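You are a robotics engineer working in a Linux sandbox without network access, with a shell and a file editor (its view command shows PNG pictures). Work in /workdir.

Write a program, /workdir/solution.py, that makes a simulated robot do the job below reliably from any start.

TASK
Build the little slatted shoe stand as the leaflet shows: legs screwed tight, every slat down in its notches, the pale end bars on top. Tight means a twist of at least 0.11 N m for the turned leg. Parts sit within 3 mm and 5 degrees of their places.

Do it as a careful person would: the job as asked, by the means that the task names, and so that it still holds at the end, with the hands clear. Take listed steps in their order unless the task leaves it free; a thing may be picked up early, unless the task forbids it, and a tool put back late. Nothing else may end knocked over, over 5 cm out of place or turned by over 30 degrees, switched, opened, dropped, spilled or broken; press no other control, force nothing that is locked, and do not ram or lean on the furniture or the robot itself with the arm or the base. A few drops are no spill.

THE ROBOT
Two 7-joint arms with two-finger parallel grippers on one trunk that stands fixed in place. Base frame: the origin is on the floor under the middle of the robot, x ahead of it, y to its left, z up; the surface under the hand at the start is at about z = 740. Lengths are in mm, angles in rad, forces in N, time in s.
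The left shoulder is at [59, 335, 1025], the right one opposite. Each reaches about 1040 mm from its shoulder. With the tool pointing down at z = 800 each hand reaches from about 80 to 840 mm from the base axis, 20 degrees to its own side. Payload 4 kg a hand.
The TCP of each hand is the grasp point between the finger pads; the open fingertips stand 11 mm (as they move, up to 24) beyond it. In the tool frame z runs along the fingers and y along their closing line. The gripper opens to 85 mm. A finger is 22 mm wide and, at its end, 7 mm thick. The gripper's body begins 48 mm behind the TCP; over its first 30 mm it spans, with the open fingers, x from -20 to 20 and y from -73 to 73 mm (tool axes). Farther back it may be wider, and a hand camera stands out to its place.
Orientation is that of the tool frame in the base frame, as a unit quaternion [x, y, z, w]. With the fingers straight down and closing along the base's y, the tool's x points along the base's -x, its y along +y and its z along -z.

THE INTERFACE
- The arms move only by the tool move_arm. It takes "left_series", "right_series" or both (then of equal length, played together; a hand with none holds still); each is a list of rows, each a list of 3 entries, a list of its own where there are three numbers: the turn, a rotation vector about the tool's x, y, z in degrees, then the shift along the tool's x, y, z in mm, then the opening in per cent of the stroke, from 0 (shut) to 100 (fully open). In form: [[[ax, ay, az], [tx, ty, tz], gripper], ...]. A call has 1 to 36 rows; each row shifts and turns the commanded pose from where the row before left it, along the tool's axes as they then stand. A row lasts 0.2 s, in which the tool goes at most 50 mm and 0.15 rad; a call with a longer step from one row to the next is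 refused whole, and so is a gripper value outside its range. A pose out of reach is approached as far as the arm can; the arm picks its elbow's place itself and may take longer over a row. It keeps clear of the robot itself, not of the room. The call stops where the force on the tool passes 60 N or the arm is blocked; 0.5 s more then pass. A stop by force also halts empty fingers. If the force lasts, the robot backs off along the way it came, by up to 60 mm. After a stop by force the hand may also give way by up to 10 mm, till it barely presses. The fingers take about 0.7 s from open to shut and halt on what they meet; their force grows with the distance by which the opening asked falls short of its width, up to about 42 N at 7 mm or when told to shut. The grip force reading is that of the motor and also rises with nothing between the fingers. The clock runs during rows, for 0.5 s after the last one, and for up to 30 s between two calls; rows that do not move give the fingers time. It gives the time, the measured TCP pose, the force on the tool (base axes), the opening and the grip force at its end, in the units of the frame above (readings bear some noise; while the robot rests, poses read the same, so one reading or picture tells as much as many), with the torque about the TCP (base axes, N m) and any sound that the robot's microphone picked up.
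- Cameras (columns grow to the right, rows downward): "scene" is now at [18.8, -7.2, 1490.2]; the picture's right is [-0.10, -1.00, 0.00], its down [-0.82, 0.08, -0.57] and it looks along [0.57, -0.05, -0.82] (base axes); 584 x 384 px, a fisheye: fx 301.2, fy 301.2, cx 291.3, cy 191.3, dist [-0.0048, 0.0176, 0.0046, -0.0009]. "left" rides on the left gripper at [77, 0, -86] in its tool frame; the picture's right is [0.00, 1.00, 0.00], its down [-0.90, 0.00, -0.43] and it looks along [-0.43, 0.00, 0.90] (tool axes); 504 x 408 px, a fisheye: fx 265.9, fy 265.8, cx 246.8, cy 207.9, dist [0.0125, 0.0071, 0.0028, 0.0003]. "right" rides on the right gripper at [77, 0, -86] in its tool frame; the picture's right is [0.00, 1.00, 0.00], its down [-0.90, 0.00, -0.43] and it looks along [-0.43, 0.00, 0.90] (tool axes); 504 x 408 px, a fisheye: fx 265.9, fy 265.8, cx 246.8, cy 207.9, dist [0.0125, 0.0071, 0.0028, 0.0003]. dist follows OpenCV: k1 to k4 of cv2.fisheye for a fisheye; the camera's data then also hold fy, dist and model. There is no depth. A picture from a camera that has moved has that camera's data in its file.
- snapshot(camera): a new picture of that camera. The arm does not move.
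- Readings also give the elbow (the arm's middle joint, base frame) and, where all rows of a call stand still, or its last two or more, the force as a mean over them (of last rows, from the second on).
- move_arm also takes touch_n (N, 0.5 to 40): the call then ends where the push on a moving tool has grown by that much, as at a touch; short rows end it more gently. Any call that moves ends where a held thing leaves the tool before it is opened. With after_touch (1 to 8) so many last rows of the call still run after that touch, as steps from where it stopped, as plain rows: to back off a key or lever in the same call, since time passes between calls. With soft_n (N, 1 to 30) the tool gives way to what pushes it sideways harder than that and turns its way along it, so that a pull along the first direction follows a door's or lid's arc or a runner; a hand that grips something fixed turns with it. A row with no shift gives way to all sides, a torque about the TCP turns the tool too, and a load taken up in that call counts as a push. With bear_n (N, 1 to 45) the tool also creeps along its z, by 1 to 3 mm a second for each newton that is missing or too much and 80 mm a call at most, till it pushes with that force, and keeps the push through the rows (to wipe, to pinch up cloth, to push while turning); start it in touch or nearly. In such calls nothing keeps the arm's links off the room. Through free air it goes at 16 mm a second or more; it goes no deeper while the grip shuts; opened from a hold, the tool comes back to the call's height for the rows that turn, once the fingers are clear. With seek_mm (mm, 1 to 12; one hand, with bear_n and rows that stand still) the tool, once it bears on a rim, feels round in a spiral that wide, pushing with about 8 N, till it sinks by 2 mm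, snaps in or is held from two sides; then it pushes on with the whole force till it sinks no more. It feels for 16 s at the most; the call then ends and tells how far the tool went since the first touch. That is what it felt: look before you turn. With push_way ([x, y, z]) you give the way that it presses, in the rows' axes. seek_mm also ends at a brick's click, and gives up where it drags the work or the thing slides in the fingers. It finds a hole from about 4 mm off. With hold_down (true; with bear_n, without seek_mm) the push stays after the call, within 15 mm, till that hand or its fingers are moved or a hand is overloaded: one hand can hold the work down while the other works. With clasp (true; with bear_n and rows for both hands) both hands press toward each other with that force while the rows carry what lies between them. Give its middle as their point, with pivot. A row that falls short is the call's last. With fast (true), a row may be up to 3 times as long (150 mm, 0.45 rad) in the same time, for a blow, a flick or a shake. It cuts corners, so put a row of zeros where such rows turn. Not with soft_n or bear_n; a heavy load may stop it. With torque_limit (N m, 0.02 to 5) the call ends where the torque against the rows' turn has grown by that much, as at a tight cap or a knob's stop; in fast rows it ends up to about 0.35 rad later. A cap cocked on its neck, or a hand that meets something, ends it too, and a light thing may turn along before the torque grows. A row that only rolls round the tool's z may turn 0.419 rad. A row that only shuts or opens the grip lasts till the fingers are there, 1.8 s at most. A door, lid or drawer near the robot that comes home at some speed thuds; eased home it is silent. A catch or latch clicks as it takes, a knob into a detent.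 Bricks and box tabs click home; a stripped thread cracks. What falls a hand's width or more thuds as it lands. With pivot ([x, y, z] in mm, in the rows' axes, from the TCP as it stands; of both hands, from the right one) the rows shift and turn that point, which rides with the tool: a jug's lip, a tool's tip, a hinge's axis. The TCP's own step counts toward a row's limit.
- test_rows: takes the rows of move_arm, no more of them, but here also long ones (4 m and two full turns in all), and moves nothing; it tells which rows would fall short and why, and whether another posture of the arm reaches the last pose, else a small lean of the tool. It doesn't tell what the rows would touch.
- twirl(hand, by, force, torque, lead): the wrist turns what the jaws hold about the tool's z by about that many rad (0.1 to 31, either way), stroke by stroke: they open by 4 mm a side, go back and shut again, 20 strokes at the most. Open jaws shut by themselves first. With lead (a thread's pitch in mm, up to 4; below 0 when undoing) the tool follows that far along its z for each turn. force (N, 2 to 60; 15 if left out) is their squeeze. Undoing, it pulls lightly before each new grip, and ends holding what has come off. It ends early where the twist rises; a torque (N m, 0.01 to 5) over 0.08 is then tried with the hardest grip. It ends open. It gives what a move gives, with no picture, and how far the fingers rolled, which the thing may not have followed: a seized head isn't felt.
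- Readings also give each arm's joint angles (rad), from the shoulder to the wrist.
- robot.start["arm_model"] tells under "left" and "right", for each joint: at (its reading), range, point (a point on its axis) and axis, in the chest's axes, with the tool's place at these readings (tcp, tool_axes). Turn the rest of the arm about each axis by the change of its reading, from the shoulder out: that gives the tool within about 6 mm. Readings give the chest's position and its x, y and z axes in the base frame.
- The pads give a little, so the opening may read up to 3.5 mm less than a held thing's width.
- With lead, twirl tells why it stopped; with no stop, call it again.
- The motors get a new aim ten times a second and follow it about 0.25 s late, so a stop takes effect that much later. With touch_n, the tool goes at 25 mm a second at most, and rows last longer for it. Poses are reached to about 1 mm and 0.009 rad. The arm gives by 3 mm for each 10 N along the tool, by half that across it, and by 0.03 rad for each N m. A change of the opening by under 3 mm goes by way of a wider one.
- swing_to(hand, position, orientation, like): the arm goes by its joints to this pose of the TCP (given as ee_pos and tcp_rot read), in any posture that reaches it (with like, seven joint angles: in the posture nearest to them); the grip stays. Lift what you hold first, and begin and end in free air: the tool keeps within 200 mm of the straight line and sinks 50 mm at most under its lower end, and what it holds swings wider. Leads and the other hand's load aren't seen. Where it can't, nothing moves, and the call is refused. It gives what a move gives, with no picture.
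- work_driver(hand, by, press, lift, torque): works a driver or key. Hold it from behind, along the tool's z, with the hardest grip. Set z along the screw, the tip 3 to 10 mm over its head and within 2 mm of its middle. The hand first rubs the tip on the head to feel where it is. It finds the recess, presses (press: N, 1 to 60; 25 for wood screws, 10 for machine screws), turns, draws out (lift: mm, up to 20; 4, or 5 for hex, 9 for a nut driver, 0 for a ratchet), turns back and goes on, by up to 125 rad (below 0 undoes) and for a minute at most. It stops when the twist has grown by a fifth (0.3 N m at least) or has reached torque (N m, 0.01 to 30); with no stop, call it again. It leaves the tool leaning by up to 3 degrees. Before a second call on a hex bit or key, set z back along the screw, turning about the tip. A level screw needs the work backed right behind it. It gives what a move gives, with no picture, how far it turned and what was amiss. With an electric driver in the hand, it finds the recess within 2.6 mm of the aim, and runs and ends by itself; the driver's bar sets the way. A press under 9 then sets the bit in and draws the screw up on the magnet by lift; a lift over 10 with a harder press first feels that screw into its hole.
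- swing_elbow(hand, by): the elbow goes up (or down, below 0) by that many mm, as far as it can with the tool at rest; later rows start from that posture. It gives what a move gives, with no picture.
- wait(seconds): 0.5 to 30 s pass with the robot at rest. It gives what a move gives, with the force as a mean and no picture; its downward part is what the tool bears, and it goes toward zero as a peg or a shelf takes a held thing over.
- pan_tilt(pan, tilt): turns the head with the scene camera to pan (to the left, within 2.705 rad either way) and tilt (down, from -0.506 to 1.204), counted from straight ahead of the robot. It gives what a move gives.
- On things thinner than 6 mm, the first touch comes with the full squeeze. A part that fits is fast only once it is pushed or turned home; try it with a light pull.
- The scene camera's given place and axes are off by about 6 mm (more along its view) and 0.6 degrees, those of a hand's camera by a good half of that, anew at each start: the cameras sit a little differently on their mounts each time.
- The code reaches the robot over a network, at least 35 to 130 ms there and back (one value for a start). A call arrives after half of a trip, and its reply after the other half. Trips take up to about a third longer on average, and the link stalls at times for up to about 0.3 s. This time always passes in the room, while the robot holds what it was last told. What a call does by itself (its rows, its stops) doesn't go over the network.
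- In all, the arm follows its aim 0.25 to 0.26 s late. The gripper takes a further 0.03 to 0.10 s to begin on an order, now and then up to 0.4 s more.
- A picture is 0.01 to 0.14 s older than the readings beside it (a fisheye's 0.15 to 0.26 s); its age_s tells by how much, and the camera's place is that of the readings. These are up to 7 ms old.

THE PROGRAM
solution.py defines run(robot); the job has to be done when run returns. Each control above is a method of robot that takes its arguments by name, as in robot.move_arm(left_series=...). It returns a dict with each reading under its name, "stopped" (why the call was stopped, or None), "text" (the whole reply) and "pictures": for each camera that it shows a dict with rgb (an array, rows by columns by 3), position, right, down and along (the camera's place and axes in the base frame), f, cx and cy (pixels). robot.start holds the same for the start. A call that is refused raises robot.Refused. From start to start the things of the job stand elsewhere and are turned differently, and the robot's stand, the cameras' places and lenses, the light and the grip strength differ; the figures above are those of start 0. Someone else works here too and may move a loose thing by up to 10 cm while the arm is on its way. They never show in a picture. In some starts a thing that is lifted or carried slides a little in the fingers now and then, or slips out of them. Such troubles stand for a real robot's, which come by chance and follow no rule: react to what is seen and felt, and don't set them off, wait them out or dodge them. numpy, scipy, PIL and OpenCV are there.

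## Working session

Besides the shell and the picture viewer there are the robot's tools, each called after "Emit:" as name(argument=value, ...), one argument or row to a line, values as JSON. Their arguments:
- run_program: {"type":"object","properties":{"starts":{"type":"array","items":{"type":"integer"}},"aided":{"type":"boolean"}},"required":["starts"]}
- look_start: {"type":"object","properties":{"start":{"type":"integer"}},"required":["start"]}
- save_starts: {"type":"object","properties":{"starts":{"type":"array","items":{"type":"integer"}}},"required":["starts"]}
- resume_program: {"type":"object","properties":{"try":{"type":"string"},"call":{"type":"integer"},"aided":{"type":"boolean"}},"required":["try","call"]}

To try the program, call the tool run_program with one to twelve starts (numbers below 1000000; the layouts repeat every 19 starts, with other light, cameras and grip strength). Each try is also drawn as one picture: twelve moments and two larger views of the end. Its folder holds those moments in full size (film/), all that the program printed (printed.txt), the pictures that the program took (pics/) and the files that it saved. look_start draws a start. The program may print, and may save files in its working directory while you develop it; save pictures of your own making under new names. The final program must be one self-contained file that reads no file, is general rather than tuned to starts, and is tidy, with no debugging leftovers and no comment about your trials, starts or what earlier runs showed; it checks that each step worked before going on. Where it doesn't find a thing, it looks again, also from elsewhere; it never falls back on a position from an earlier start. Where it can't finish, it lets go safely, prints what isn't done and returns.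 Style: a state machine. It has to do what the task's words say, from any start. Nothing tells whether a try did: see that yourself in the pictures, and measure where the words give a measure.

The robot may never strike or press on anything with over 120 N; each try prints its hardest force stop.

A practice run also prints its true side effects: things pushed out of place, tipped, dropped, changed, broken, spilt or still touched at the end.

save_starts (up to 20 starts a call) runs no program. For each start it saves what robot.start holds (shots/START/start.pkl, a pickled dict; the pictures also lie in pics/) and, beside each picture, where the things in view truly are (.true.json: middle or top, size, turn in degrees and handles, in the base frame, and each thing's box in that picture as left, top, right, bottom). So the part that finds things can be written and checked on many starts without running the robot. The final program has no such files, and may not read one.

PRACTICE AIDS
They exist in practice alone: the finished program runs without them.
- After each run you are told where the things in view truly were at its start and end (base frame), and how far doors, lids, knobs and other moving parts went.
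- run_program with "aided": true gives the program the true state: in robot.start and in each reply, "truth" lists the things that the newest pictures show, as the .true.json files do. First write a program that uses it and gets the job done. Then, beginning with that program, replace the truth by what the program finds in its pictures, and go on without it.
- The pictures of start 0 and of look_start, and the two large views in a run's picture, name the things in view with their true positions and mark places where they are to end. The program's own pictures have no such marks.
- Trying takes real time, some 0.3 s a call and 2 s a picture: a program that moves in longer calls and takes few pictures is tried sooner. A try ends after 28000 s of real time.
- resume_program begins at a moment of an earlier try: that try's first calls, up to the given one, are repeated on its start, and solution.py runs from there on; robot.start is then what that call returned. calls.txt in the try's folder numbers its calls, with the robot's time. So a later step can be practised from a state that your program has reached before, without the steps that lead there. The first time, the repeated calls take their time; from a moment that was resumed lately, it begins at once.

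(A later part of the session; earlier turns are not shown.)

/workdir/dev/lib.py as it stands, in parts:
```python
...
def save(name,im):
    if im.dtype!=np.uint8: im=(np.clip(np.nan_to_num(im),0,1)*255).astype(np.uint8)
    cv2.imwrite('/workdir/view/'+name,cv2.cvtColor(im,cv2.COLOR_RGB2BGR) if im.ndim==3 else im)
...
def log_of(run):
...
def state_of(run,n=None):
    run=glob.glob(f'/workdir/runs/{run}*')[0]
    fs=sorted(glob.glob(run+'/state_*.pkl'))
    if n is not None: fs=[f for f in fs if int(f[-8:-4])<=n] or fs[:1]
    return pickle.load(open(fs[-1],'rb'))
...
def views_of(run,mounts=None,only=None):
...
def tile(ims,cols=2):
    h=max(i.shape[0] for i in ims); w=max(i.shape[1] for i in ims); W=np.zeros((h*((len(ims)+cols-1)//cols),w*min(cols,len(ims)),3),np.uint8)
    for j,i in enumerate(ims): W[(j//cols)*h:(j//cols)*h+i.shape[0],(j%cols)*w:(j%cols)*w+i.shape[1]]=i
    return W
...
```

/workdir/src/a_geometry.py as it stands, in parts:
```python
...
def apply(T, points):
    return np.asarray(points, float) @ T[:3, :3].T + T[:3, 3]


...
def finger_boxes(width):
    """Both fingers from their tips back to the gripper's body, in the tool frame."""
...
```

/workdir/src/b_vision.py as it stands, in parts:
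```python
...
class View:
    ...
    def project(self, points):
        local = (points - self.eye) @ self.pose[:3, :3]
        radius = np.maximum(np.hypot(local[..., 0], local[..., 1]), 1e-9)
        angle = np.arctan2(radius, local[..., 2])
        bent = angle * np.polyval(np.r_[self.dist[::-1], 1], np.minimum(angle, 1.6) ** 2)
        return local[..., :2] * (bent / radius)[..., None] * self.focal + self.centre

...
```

```bash
cd /workdir; cat src/b_vision.py; cat dev/lib.py dev/ed.py
```

```text
# ----------------------------------------------------------------------------------------- vision

def ramp(values, low, high):
    return np.clip((values - low) / (high - low), 0, 1)


def sample(image, pixels):
    """The image at these pixels, given as an array of any shape that ends in (column, row)."""
    flat = pixels.reshape(-1, 2).astype(np.float32)
    padded = np.vstack([flat, np.zeros((-len(flat) % 512, 2), np.float32)]).reshape(-1, 512, 2)
    values = cv2.remap(image, padded, None, cv2.INTER_CUBIC, borderMode=cv2.BORDER_REPLICATE)
    return values.reshape(-1, *image.shape[2:])[:len(flat)].reshape(pixels.shape[:-1] + image.shape[2:])


class View:
    """A picture with its camera. The colour maps are taken relative to the mat's colour in it."""

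    def __init__(self, picture, camera, mount, mat_points, tool=None, width=None):
        self.camera, self.tool, self.width = camera, tool, width
        self.rgb = np.asarray(picture["rgb"])[..., :3]
        self.focal = np.array([picture["f"], picture["fy"]])
        self.centre = np.array([picture["cx"], picture["cy"]])
        self.dist = np.asarray(picture["dist"], float)
        self.stated = np.eye(4)
        axes = np.array([picture["right"], picture["down"], picture["along"]], float).T
        self.stated[:3, :3] = Rotation.from_matrix(axes).as_matrix()
        self.stated[:3, 3] = picture["position"]
        self.set_mount(mount)
        self.map_colours(mat_points)

    def set_mount(self, mount):
        """Takes the camera's offset from its stated place, and marks what the fingers hide."""
        self.pose = self.stated @ mount
        self.eye = self.pose[:3, 3]
        rows, columns = np.indices(self.rgb.shape[:2])
        blind = (np.hypot(columns - self.centre[0], rows - self.centre[1]) > 1.08 * self.focal[0]).astype(np.uint8)
        if self.tool is not None:
            for part in finger_boxes(self.width):
                pixels = self.project(apply(self.tool, box_skin([part], 15.0)))
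                cv2.fillConvexPoly(blind, cv2.convexHull(pixels.round().astype(np.int32)), 1)
        blind[[0, -1]] = blind[:, [0, -1]] = 1
        self.clear = cv2.dilate(blind, np.ones((7, 7), np.uint8)) == 0

    def map_colours(self, mat_points):
        logs = np.log(cv2.GaussianBlur(self.rgb.astype(np.float32), (0, 0), 0.8) + 4)
        tints = np.dstack([logs[..., 0] - logs[..., 1], logs[..., 1] - logs[..., 2], logs[..., 1]])
        pixels = self.project(mat_points)
        seen = sample(tints, pixels[self.shows(pixels)]) if self.shows(pixels).sum() > 50 else tints[::8, ::8]
        seen = seen.reshape(-1, 3)
        tan = (seen[:, 1] > 0.12) & (seen[:, 0] > 0.05) & (seen[:, 0] < seen[:, 1] + 0.15)
        seen = seen[tan] if tan.sum() > 20 else seen
        mat = np.median(seen, axis=0)
        for reach in (0.12, 0.08, 0.05):
            near = norm(seen[:, :2] - mat[:2], axis=1) < reach
            mat = np.median(seen[near], axis=0) if near.any() else mat
        redness, yellowness, light = np.moveaxis(tints - mat, -1, 0)
        glare = ramp(-yellowness, 0.09, 0.17) * ramp(redness - 0.6 * yellowness, -0.1, -0.02)
        red = np.maximum(ramp(redness - 0.3 * np.maximum(yellowness, 0), 0.08, 0.2), glare)
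        teal = ramp(-redness, 0.2, 0.35) * (1 - red)
        pale = ramp(yellowness + 0.5 * redness + 0.15 * np.clip(light, 0, 0.3), 0.035, 0.11) * (1 - red)
        self.maps = {"red": red, "pale": pale, "table": teal, "not table": 1 - teal,
                     "rgb": self.rgb.astype(np.float32) * np.float32(140 / np.exp(mat[2]))}

    def project(self, points):
        local = (points - self.eye) @ self.pose[:3, :3]
        radius = np.maximum(np.hypot(local[..., 0], local[..., 1]), 1e-9)
        angle = np.arctan2(radius, local[..., 2])
        bent = angle * np.polyval(np.r_[self.dist[::-1], 1], np.minimum(angle, 1.6) ** 2)
        return local[..., :2] * (bent / radius)[..., None] * self.focal + self.centre

    def shows(self, pixels):
        height, width = self.clear.shape
        return self.clear[np.clip(pixels[..., 1], 0, height - 1).astype(int),
                          np.clip(pixels[..., 0], 0, width - 1).astype(int)]

    def hidden(self, points, things):
        result = np.zeros(len(points), bool)
        rays = unit(points - self.eye)
        for thing in things:
            way = apply(thing.pose, thing.shape.centre) - self.eye
            if not (norm(np.cross(rays, way), axis=1) < norm(thing.shape.half) + 2).any():
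                continue
            back = inverse(thing.pose)
            result |= ray_hits(apply(back, self.eye), apply(back, points), thing.shape.bulk, 0.995, -1.0)
        return result

    def region(self, outline):
        """The part of the picture inside a closed line of points."""
        blank = np.zeros(self.clear.shape, np.uint8)
        return cv2.fillPoly(blank, [self.project(outline).round().astype(np.int32)], 1) > 0

    def shadow(self, things):
        """The part of the picture that shows neither the fingers nor these things."""
        blind = np.zeros(self.clear.shape, np.uint8)
        for thing in things:
            for part in thing.shape.bulk:
                pixels = self.project(apply(thing.pose, box_skin([part], 40.0)))
                cv2.fillConvexPoly(blind, cv2.convexHull(pixels.round().astype(np.int32)), 1)
        return self.clear & (cv2.dilate(blind, np.ones((3, 3), np.uint8)) == 0)


@dataclass
class Edges:
    """A shape's visible edge samples in one view."""
    points: np.ndarray
    pixels: np.ndarray
    normals: np.ndarray     # across the edge, in the picture
    inward: np.ndarray      # on the silhouette, 1 or -1 as the normal points into the shape or out; else 0
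    crowded: np.ndarray     # another edge runs close beside it
    lengthwise: np.ndarray  # the edge runs along the shape's longest side


def visible_edges(view, thing, others=()):
    shape, T = thing.shape, thing.pose
    eye = apply(inverse(T), view.eye)
    samples = shape.outline(eye)
    points = apply(T, samples[:, :3])
    keep = view.shows(view.project(points))
    keep[keep] = ~view.hidden(points[keep], others)
    local, along, points = samples[keep, :3], samples[keep, 3:], points[keep]
    pixels = view.project(points)
    tangents = unit(view.project(apply(T, local + 0.5 * along)) - pixels)
    normals = np.c_[tangents[:, 1], -tangents[:, 0]]
    across = unit(np.cross(along, local - eye)) * 0.7
    sense = np.sign(((view.project(apply(T, local + across)) - pixels) * normals).sum(1))
    inward = sense * (shape.covers(eye, local + across).astype(int) - shape.covers(eye, local - across))
    gap = normals @ pixels.T - (normals * pixels).sum(1)[:, None]
    run = tangents @ pixels.T - (tangents * pixels).sum(1)[:, None]
    apart = norm(np.cross(local[None] - local[:, None], along[:, None]), axis=-1) > 3.5
    crowded = ((np.abs(gap) < 2.5) & (np.abs(run) < 4) & apart & (np.abs(tangents @ tangents.T) > 0.9)).any(1)
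    return Edges(points, pixels, normals, inward, crowded, np.abs(along[:, shape.half.argmax()]) > 0.7)


def find_edges(view, edges, channel, reach):
    """Searches along each normal; gives the offset to the edge in pixels and how sure that is (0 to 1)."""
    if len(edges.pixels) == 0:
        return np.zeros(0), np.zeros(0)
    steps = np.arange(-reach - 1, reach + 1.01, 0.5)
    tangents = edges.normals[:, ::-1] * (1, -1)
    pixels = edges.pixels[:, None] + steps[:, None] * edges.normals[:, None]
    profile = np.mean([sample(view.maps[channel], pixels + side * tangents[:, None]) for side in (-1.2, 0, 1.2)], 0)
    change = profile[:, 2:] - profile[:, :-2]
    if channel == "rgb":
        slope = norm(change, axis=-1) / 20 * np.where(edges.crowded & (edges.inward == 0), 0, 1)[:, None]
    else:
        slope = change * edges.inward[:, None] / 0.25
    steps, middle = steps[2:-2], slope[:, 1:-1]
    peaks = (middle >= slope[:, :-2]) & (middle > slope[:, 2:]) & view.shows(pixels[:, 2:-2])
    merit = np.where(peaks, np.clip(middle, 0, 1.5) * np.exp(-0.5 * (steps / (0.6 * reach)) ** 2), 0)
    best, row = merit.argmax(1), np.arange(len(merit))
    before, peak, after = (slope[row, best + k] for k in range(3))
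    offset = steps[best] + 0.25 * np.clip((before - after) / np.minimum(before - 2 * peak + after, -1e-6), -1, 1)
    return offset, np.where(merit[row, best] > 0, ramp(peak, 0.2, 0.7), 0)


def edge_gradient(view, edges):
    """Pixels along its normal that each sample moves for a millimetre along each axis of the base."""
    moved = view.project(edges.points[:, None] + 0.1 * np.eye(3)) - edges.pixels[:, None]
    return (moved * edges.normals[:, None]).sum(-1) / 0.1


def twist_rows(T, points, gradient):
    """The same for a twist of the frame T, which carries the points."""
    local = gradient @ T[:3, :3]
    return np.hstack([local, np.cross(apply(inverse(T), points), local)])


def robust_solve(rows, offsets, sureness, scale, stiffness, drift):
    """The least squares step with Cauchy weights, pulled back toward where the search began."""
    step = np.zeros(rows.shape[1])
    for width in (4 * scale, 2 * scale, scale, scale):
        weights = sureness / (1 + ((offsets - rows @ step) / width) ** 2) / (2 * scale) ** 2
        normal = rows.T @ (rows * weights[:, None]) + np.diag(stiffness)
        step = np.linalg.solve(normal, rows.T @ (weights * offsets) - stiffness * drift)
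    return step


def slack(shift, turn):
    """How far a pose may be off, in mm and degrees, as one number or one for each of its axes."""
    return np.r_[np.broadcast_to(shift, 3), deg(np.broadcast_to(turn, 3))]


COARSE = (("colour", 10), ("colour", 6), ("colour", 4), ("rgb", 3), ("rgb", 2), ("rgb", 2))
FINE = (("rgb", 4), ("rgb", 3), ("rgb", 2), ("rgb", 2))
OUTLINE = (("colour", 4), ("colour", 2))


@dataclass
class Fit:
    pose: np.ndarray
    score: float = 0.0      # share of the visible edges found in their place; ends weigh as much as sides
    count: int = 0          # visible edge samples

    def good(self, score=0.6, count=30):
        return self.score >= score and self.count >= count


def fit(views, shape, guess, freedom, others=(), passes=COARSE, riders=()):
    """Moves the shape from the guess until its edges, and those of things fixed to it, lie on the pictures'."""
    T = guess
    for channel, reach in passes:
        members = [Thing(shape, T)] + [Thing(rider.shape, T @ rider.pose) for rider in riders]
        findings = []
        for view, member in itertools.product(views, members):
            edges = visible_edges(view, member, [*others, *(each for each in members if each is not member)])
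            findings.append((twist_rows(T, edges.points, edge_gradient(view, edges)),
                             *find_edges(view, edges, shape.colour if channel == "colour" else channel, reach),
                             ~edges.crowded | (edges.inward != 0), edges.lengthwise))
        rows, offsets, sureness, judged, lengthwise = (np.concatenate(each) for each in zip(*findings))
        if judged.sum() < 8:
            return Fit(T)
        step = robust_solve(rows, offsets, sureness, reach / 5, freedom ** -2.0, to_twist(inverse(guess) @ T))
        T = T @ from_twist(step)
    found = sureness * (1 - ramp(np.abs(offsets - rows @ step), 0.7, 1.4))
    shares = [found[group].mean() for group in (judged & lengthwise, judged & ~lengthwise) if group.sum() >= 4]
    return Fit(T, np.mean(shares), int(judged.sum()))


class Grip:
    """A part in the fingers, as one view shows it. It can slide, sink and turn about their closing line."""

    def __init__(self, view, held):
        self.view, self.shape, self.guess = view, held.shape, view.tool @ held.pose
        self.closing, self.along = np.round(np.abs(held.pose[1, :3])), np.eye(3)[held.shape.half.argmax()]
        self.across = 1 - self.closing - self.along
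        self.pads = apply(inverse(held.pose), (0, 0, 18))

    def fit(self, start, slide, sink, turn, passes):
        shift, lean = 0.4, 0.4
        if self.shape is LEG:       # the pads don't square it, and its foot is far from them
            shift, lean, sink, turn = 2.0, 1.0, max(sink, 3.0), max(turn, 2.0)
        shifts = slide * self.along + sink * self.across + shift * self.closing
        turns = turn * self.closing + lean * self.across
        return fit([self.view], self.shape, start, slack(shifts + 0.01, turns + 0.01), (), passes)

    def merit(self, found):
        """The score, less a little for the way that the part would have had to slide."""
        way = norm(apply(found.pose, self.pads) - apply(self.guess, self.pads))
        return found.score - 0.04 * ramp(way, 1.5, 3.0) - 0.002 * way

    def search(self, slides, sinks, turns):
        fits = []
        for slide, sink, turn in itertools.product(slides, sinks, turns):
            change = from_twist(np.r_[slide * self.along + sink * self.across, deg(turn) * self.closing])
            start = self.guess @ pose(*self.pads) @ change @ pose(*-self.pads)
            fits.append(self.fit(start, 4, 0.4 + np.ptp(sinks) / 3, 0.4 + np.ptp(turns) / 5, COARSE))
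        return max(fits, key=self.merit)

    def as_before(self):
        found = self.fit(self.guess, 2, 0.5, 1.2, FINE)
        return found.good(0.5) and np.abs(to_twist(inverse(self.guess) @ found.pose) / slack(1.2, 1.3)).max() < 1

    def measure(self):
        """Fits the part against the mat; searches only as far as needed."""
        leg = self.shape is LEG
        found = self.fit(self.guess, 0.1 if leg else 3, 0.3, 0.3, COARSE[1:])
        for enough, *ranges in (LEG_SLIPS if leg else STICK_SLIPS):
            if not found.good(enough):
                found = max(found, self.search(*ranges), key=self.merit)
        if self.shape is SLAT and abs(apply(inverse(found.pose), self.view.eye)[0]) < SLAT.half[0] + 2:
            found.pose = self.fit(found.pose, 1, 0, 0, OUTLINE).pose    # its rounded edges each show as two
        return found


# Ever wider searches in the fingers: the score that makes one needless, then the slides, sinks and turns to try.
STICK_SLIPS = [(0.75, [0], (-3, 0, 3), (-3, 0, 3)), (0.72, range(-54, 55, 6), [0], [0]),
               (0.65, range(-40, 41, 10), (-5, 0, 5), range(-24, 25, 8))]
LEG_SLIPS = [(0.92, range(-15, 1, 3), [0], (-4, 0, 4)), (0.7, range(-24, 9, 4), (-6, 0, 6), range(-24, 25, 6))]


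def calibrate(views, frame, others):
    """Fits the frame and each hand camera's offset on its mount to views from many sides."""
    cameras = sorted({view.camera for view in views})
    mounts = {camera: np.eye(4) for camera in cameras}
    freedom = np.r_[slack((30, 30, 0.01), (0.01, 0.01, 10)), np.tile(slack(4, 0.5), len(cameras))]
    for channel, reach in (("red", 12), ("red", 8), ("red", 5), *3 * [("rgb", 3)], *4 * [("rgb", 2)]):
        rows, offsets, sureness = [], [], []
        for view in views:
            edges = visible_edges(view, Thing(FRAME, frame), others)
            gradient = edge_gradient(view, edges)
            block = np.zeros((len(gradient), len(freedom)))
            column = 6 + 6 * cameras.index(view.camera)
            block[:, :6] = twist_rows(frame, edges.points, gradient)
            block[:, column:column + 6] = -twist_rows(view.pose, edges.points, gradient)
            offset, sure = find_edges(view, edges, channel, reach)
            rows.append(block)
            offsets.append(offset)
            sureness.append(sure)
        drift = np.r_[np.zeros(6), np.concatenate([to_twist(mounts[camera]) for camera in cameras])]
        step = robust_solve(np.vstack(rows), np.concatenate(offsets), np.concatenate(sureness), reach / 5,
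                            freedom ** -2.0, drift)
        frame = frame @ from_twist(step[:6])
        for i, camera in enumerate(cameras):
            mounts[camera] = mounts[camera] @ from_twist(step[6 + 6 * i:12 + 6 * i])
        for view in views:
            view.set_mount(mounts[view.camera])
    return frame, mounts


def known_mean(layers, least=1):
    return np.nansum(layers, 0) / np.maximum((~np.isnan(layers)).sum(0), least).astype(np.float32)


class Chart:
    """A grid over the table into which the views' colour maps are drawn from above."""

    def __init__(self, low, high, cell):
        self.low, self.cell = np.array(low, float), cell
        self.grid = np.stack(np.meshgrid(*[np.arange(a, b, cell) for a, b in zip(low, high)], indexing="ij"), -1)

    def cells(self, points):
        index = np.clip(np.round((points[:, :2] - self.low) / self.cell), 0, np.array(self.grid.shape[:2]) - 1)
        return tuple(index.astype(int).T)

    def layers(self, views, masks, channel, z):
        """The colour map of each view at height z; NaN where that view can't tell."""
        points = np.dstack([self.grid, np.full(self.grid.shape[:2], z)])
        result = []
        for view, mask in zip(views, masks):
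            pixels = view.project(points).astype(np.float32)
            seen = cv2.remap(mask.astype(np.uint8), pixels, None, cv2.INTER_NEAREST) > 0
            seen &= norm(points[..., :2] - view.eye[:2], axis=-1) < 1.7 * (view.eye[2] - z)
            result.append(np.where(seen, cv2.remap(view.maps[channel], pixels, None, cv2.INTER_LINEAR), np.nan))
        return np.array(result, np.float32)

    def hull(self, views, masks, channel, z, witnesses=1):
        """Where the views agree that the colour fills that place; NaN where too few can tell."""
        layers = np.sort(self.layers(views, masks, channel, z), axis=0)
        count = (~np.isnan(layers)).sum(0)
        lenient = np.take_along_axis(layers, (count[None] >= 4).astype(int), 0)[0]
        return np.where(count >= witnesses, (layers[0] + lenient) / 2, np.nan)

    def mean(self, views, masks, channel, z):
        return known_mean(self.layers(views, masks, channel, z))

    def matches(self, image, terms, floor, limit, turns=60):
        """Places (x, y, yaw) where a template fits; a term is (weight, length, width, x, y) of a patch."""
        image, size = np.nan_to_num(image).astype(np.float32), int(np.ceil(np.hypot(*image.shape))) + 20
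        best, best_yaw = np.full(image.shape, -1, np.float32), np.zeros(image.shape)
        for yaw in np.arange(turns) * np.pi / turns:
            turn = cv2.getRotationMatrix2D((image.shape[1] / 2, image.shape[0] / 2), -np.degrees(yaw), 1)
            turn[:, 2] += (size - np.array(image.shape[::-1])) / 2
            turned, merit = cv2.warpAffine(image, turn, (size, size)), 0
            for weight, length, width, x, y in terms:
                mean = cv2.blur(turned, (int(width / self.cell) | 1, int(length / self.cell) | 1))
                merit = merit + weight * np.roll(mean, (-round(x / self.cell), -round(y / self.cell)), (0, 1))
            merit = cv2.warpAffine(merit, turn, image.shape[::-1], flags=cv2.INTER_LINEAR | cv2.WARP_INVERSE_MAP)
            best_yaw[merit > best] = yaw
            best = np.maximum(best, merit)
        found = []
        while len(found) < limit and best.max() > floor:
            cell = np.unravel_index(best.argmax(), best.shape)
            found.append((*self.grid[cell], best_yaw[cell]))
            local = (self.grid - self.grid[cell]) @ pose(yaw=best_yaw[cell])[:2, :2]
            best[(np.abs(local[..., 0]) < 0.45 * terms[0][1] + 12) & (np.abs(local[..., 1]) < 18)] = -1
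        return found


def stick_template(length, width):
    return [(1.0, length - 8, width - 8, 0, 0)] + [term for s in (-1, 1) for term in (
        (-0.25, length, 6, 0, s * (width / 2 + 7)), (-0.25, 8, width - 8, s * (length / 2 + 8), 0))]


POST_TEMPLATE = [(1.4, 24, 24, 0, 0), (-1.4, 60, 60, 0, 0)]
BEAMS = [term for s in (-1, 1) for term in ((0.5, 320, 22, 0, s * STUD_Y), (0.25, 18, 130, s * STUD_X, 0),
                                            (-0.2, 14, 130, s * 185, 0))]
FRAME_TEMPLATE = BEAMS + [(-0.8, 240, 50, 0, 0)]
STAND_TEMPLATE = BEAMS + [(-0.5, 320, 14, 0, s * 92) for s in (-1, 1)]
MAT_TEMPLATE = [(0.5, 90, 550, 520, 0), (0.5, 90, 550, -520, 0), (-2.0, 920, 550, 0, 0)]


import sys,glob,pickle,json,time
sys.path.insert(0,'/workdir/dev')
for f in sorted(glob.glob('/workdir/src/*.py')): exec(compile(open(f).read(),f,'exec'))
np.set_printoptions(precision=2,suppress=True,linewidth=200)
def save(name,im):
    if im.dtype!=np.uint8: im=(np.clip(np.nan_to_num(im),0,1)*255).astype(np.uint8)
    cv2.imwrite('/workdir/view/'+name,cv2.cvtColor(im,cv2.COLOR_RGB2BGR) if im.ndim==3 else im)
def zoom(im,k): return cv2.resize(im,None,fx=k,fy=k,interpolation=cv2.INTER_CUBIC)
MP=np.stack(np.meshgrid(np.arange(300,750,12.),np.arange(-450,450,12.),[749.]),-1).reshape(-1,3)
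def log_of(run):
    run=glob.glob(f'/workdir/runs/{run}*')[0]
    f=open(run+'/log.pkl','rb'); log=[]
    while True:
        try: x=pickle.load(f)
        except EOFError: break
        if isinstance(x,list): return x
        log.append(x)
    return log
def state_of(run,n=None):
    run=glob.glob(f'/workdir/runs/{run}*')[0]
    fs=sorted(glob.glob(run+'/state_*.pkl'))
    if n is not None: fs=[f for f in fs if int(f[-8:-4])<=n] or fs[:1]
    return pickle.load(open(fs[-1],'rb'))
def scene_of(d):
    s=Scene(d['frame'],d['mat']); sh={x.name:x for x in PARTS}
    s.loose=[Thing(sh[n],p,f) for n,p,f in d['loose']]
    for p,x in zip(s.places,d['seated']): p.seated=x
    return s
def views_of(run,mounts=None,only=None):
    log=log_of(run); last={}; out={}
    for k,(n,kw,r) in enumerate(log):
        last.update(r)
        if n=='snapshot' and (only is None or k in only):
            c=kw['camera']; T=w=None
            if c!='scene':
                T=np.eye(4); T[:3,:3]=Rotation.from_quat(last[c+'_tcp_rot']).as_matrix(); T[:3,3]=last[c+'_ee_pos']; w=last[c+'_width']
            out[k]=View(r['pictures'][c],c,(mounts or {}).get(c,np.eye(4)),MP,T,w); out[k].truth=r.get('truth')
    return out,log
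def truth(i):
    seen={}
    for c in ['scene','left','right']:
        for t in json.load(open(f'/workdir/shots/{i%19}/pics/000_{c}.true.json'))['things']: seen[tuple(t['centre'])]=t
    return list(seen.values())
def overlay(v,things,k=2,im=None,col=(0,255,0),others=()):
    im=zoom(v.rgb,k) if im is None else im
    for t in things:
        e=visible_edges(v,t,others)
        for u in e.pixels: cv2.circle(im,(int((u[0]+.5)*k*4-2),int((u[1]+.5)*k*4-2)),4,col,-1,cv2.LINE_AA,2)
    return im
def tile(ims,cols=2):
    h=max(i.shape[0] for i in ims); w=max(i.shape[1] for i in ims); W=np.zeros((h*((len(ims)+cols-1)//cols),w*min(cols,len(ims)),3),np.uint8)
    for j,i in enumerate(ims): W[(j//cols)*h:(j//cols)*h+i.shape[0],(j%cols)*w:(j%cols)*w+i.shape[1]]=i
    return W
def ps(T): return '%.1f %.1f %.1f | %.1f %.1f %.1f'%(*T[:3,3],*Rotation.from_matrix(T[:3,:3]).as_euler('ZYX',degrees=True))
def tw(T): t=to_twist(T); return '%.2f %.2f %.2f | %.2f %.2f %.2f'%(*t[:3],*np.degrees(t[3:]))
def sub(path,old,new,n=1):
    path='/workdir/src/'+{'a':'a_geometry','b':'b_vision','c':'c_scene','d':'d_arm','e':'e_planner','f':'f_builder'}.get(path,path)+'.py'
    s=open(path).read(); assert s.count(old)>=1,(path,old); assert n==0 or s.count(old)==n,(path,old,s.count(old)); open(path,'w').write(s.replace(old,new))
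def between(path,start,end,new):
    path='/workdir/src/'+{'a':'a_geometry','b':'b_vision','c':'c_scene','d':'d_arm','e':'e_planner','f':'f_builder'}.get(path,path)+'.py'
    s=open(path).read(); a=s.index(start); b=s.index(end,a+1) if end else len(s); open(path,'w').write(s[:a]+new+s[b:])
```

```bash
cd /workdir; ls runs | tail -12; cat > dev/t26.py <<'E'
from lib import *
run=sys.argv[1]
st=state_of(run)
log=log_of(run); last={}; picks={}
for k,(n,kw,r) in enumerate(log):
    last.update(r)
    if n=='snapshot' and kw['camera']!='scene':
        w=last[kw['camera']+'_width']; picks.setdefault(int(round(w/10)),[]).append(k)
print({k:len(v) for k,v in picks.items()})
ks=[picks[2][0] if 2 in picks else picks[3][0],picks[9][3] if 9 in picks else picks[8][3]]
vs,_=views_of(run,st['mounts'],ks); ims=[]
for k,v in vs.items():
    y,z=np.meshgrid(np.arange(0,75,.125),np.arange(-45,30,.125))
    P=apply(v.tool,np.stack([0*y+11,y,z],-1))
    im=cv2.remap(v.rgb,v.project(P).astype(np.float32),None,cv2.INTER_CUBIC)
    im=np.clip((im/255.)**0.55*255,0,255).astype(np.uint8).copy()
    for b in finger_boxes(v.width):
        cv2.rectangle(im,(int(b[0,1]*8),int((b[0,2]+45)*8)),(int(b[1,1]*8),int((b[1,2]+45)*8)),(0,255,0),1)
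    print(k,v.width); ims.append(im)
save('m.png',tile(ims))
E
cd dev; OMP_NUM_THREADS=1 python t26.py $(ls ../runs | tail -1)
```

```text
012_start0
012_start1
012_start15
012_start8
013_start10
013_start11
013_start12
013_start16
013_start2
013_start4
013_start5
013_start8
{9: 45, 3: 48, 8: 13}
12 85.2
57 26.0
```

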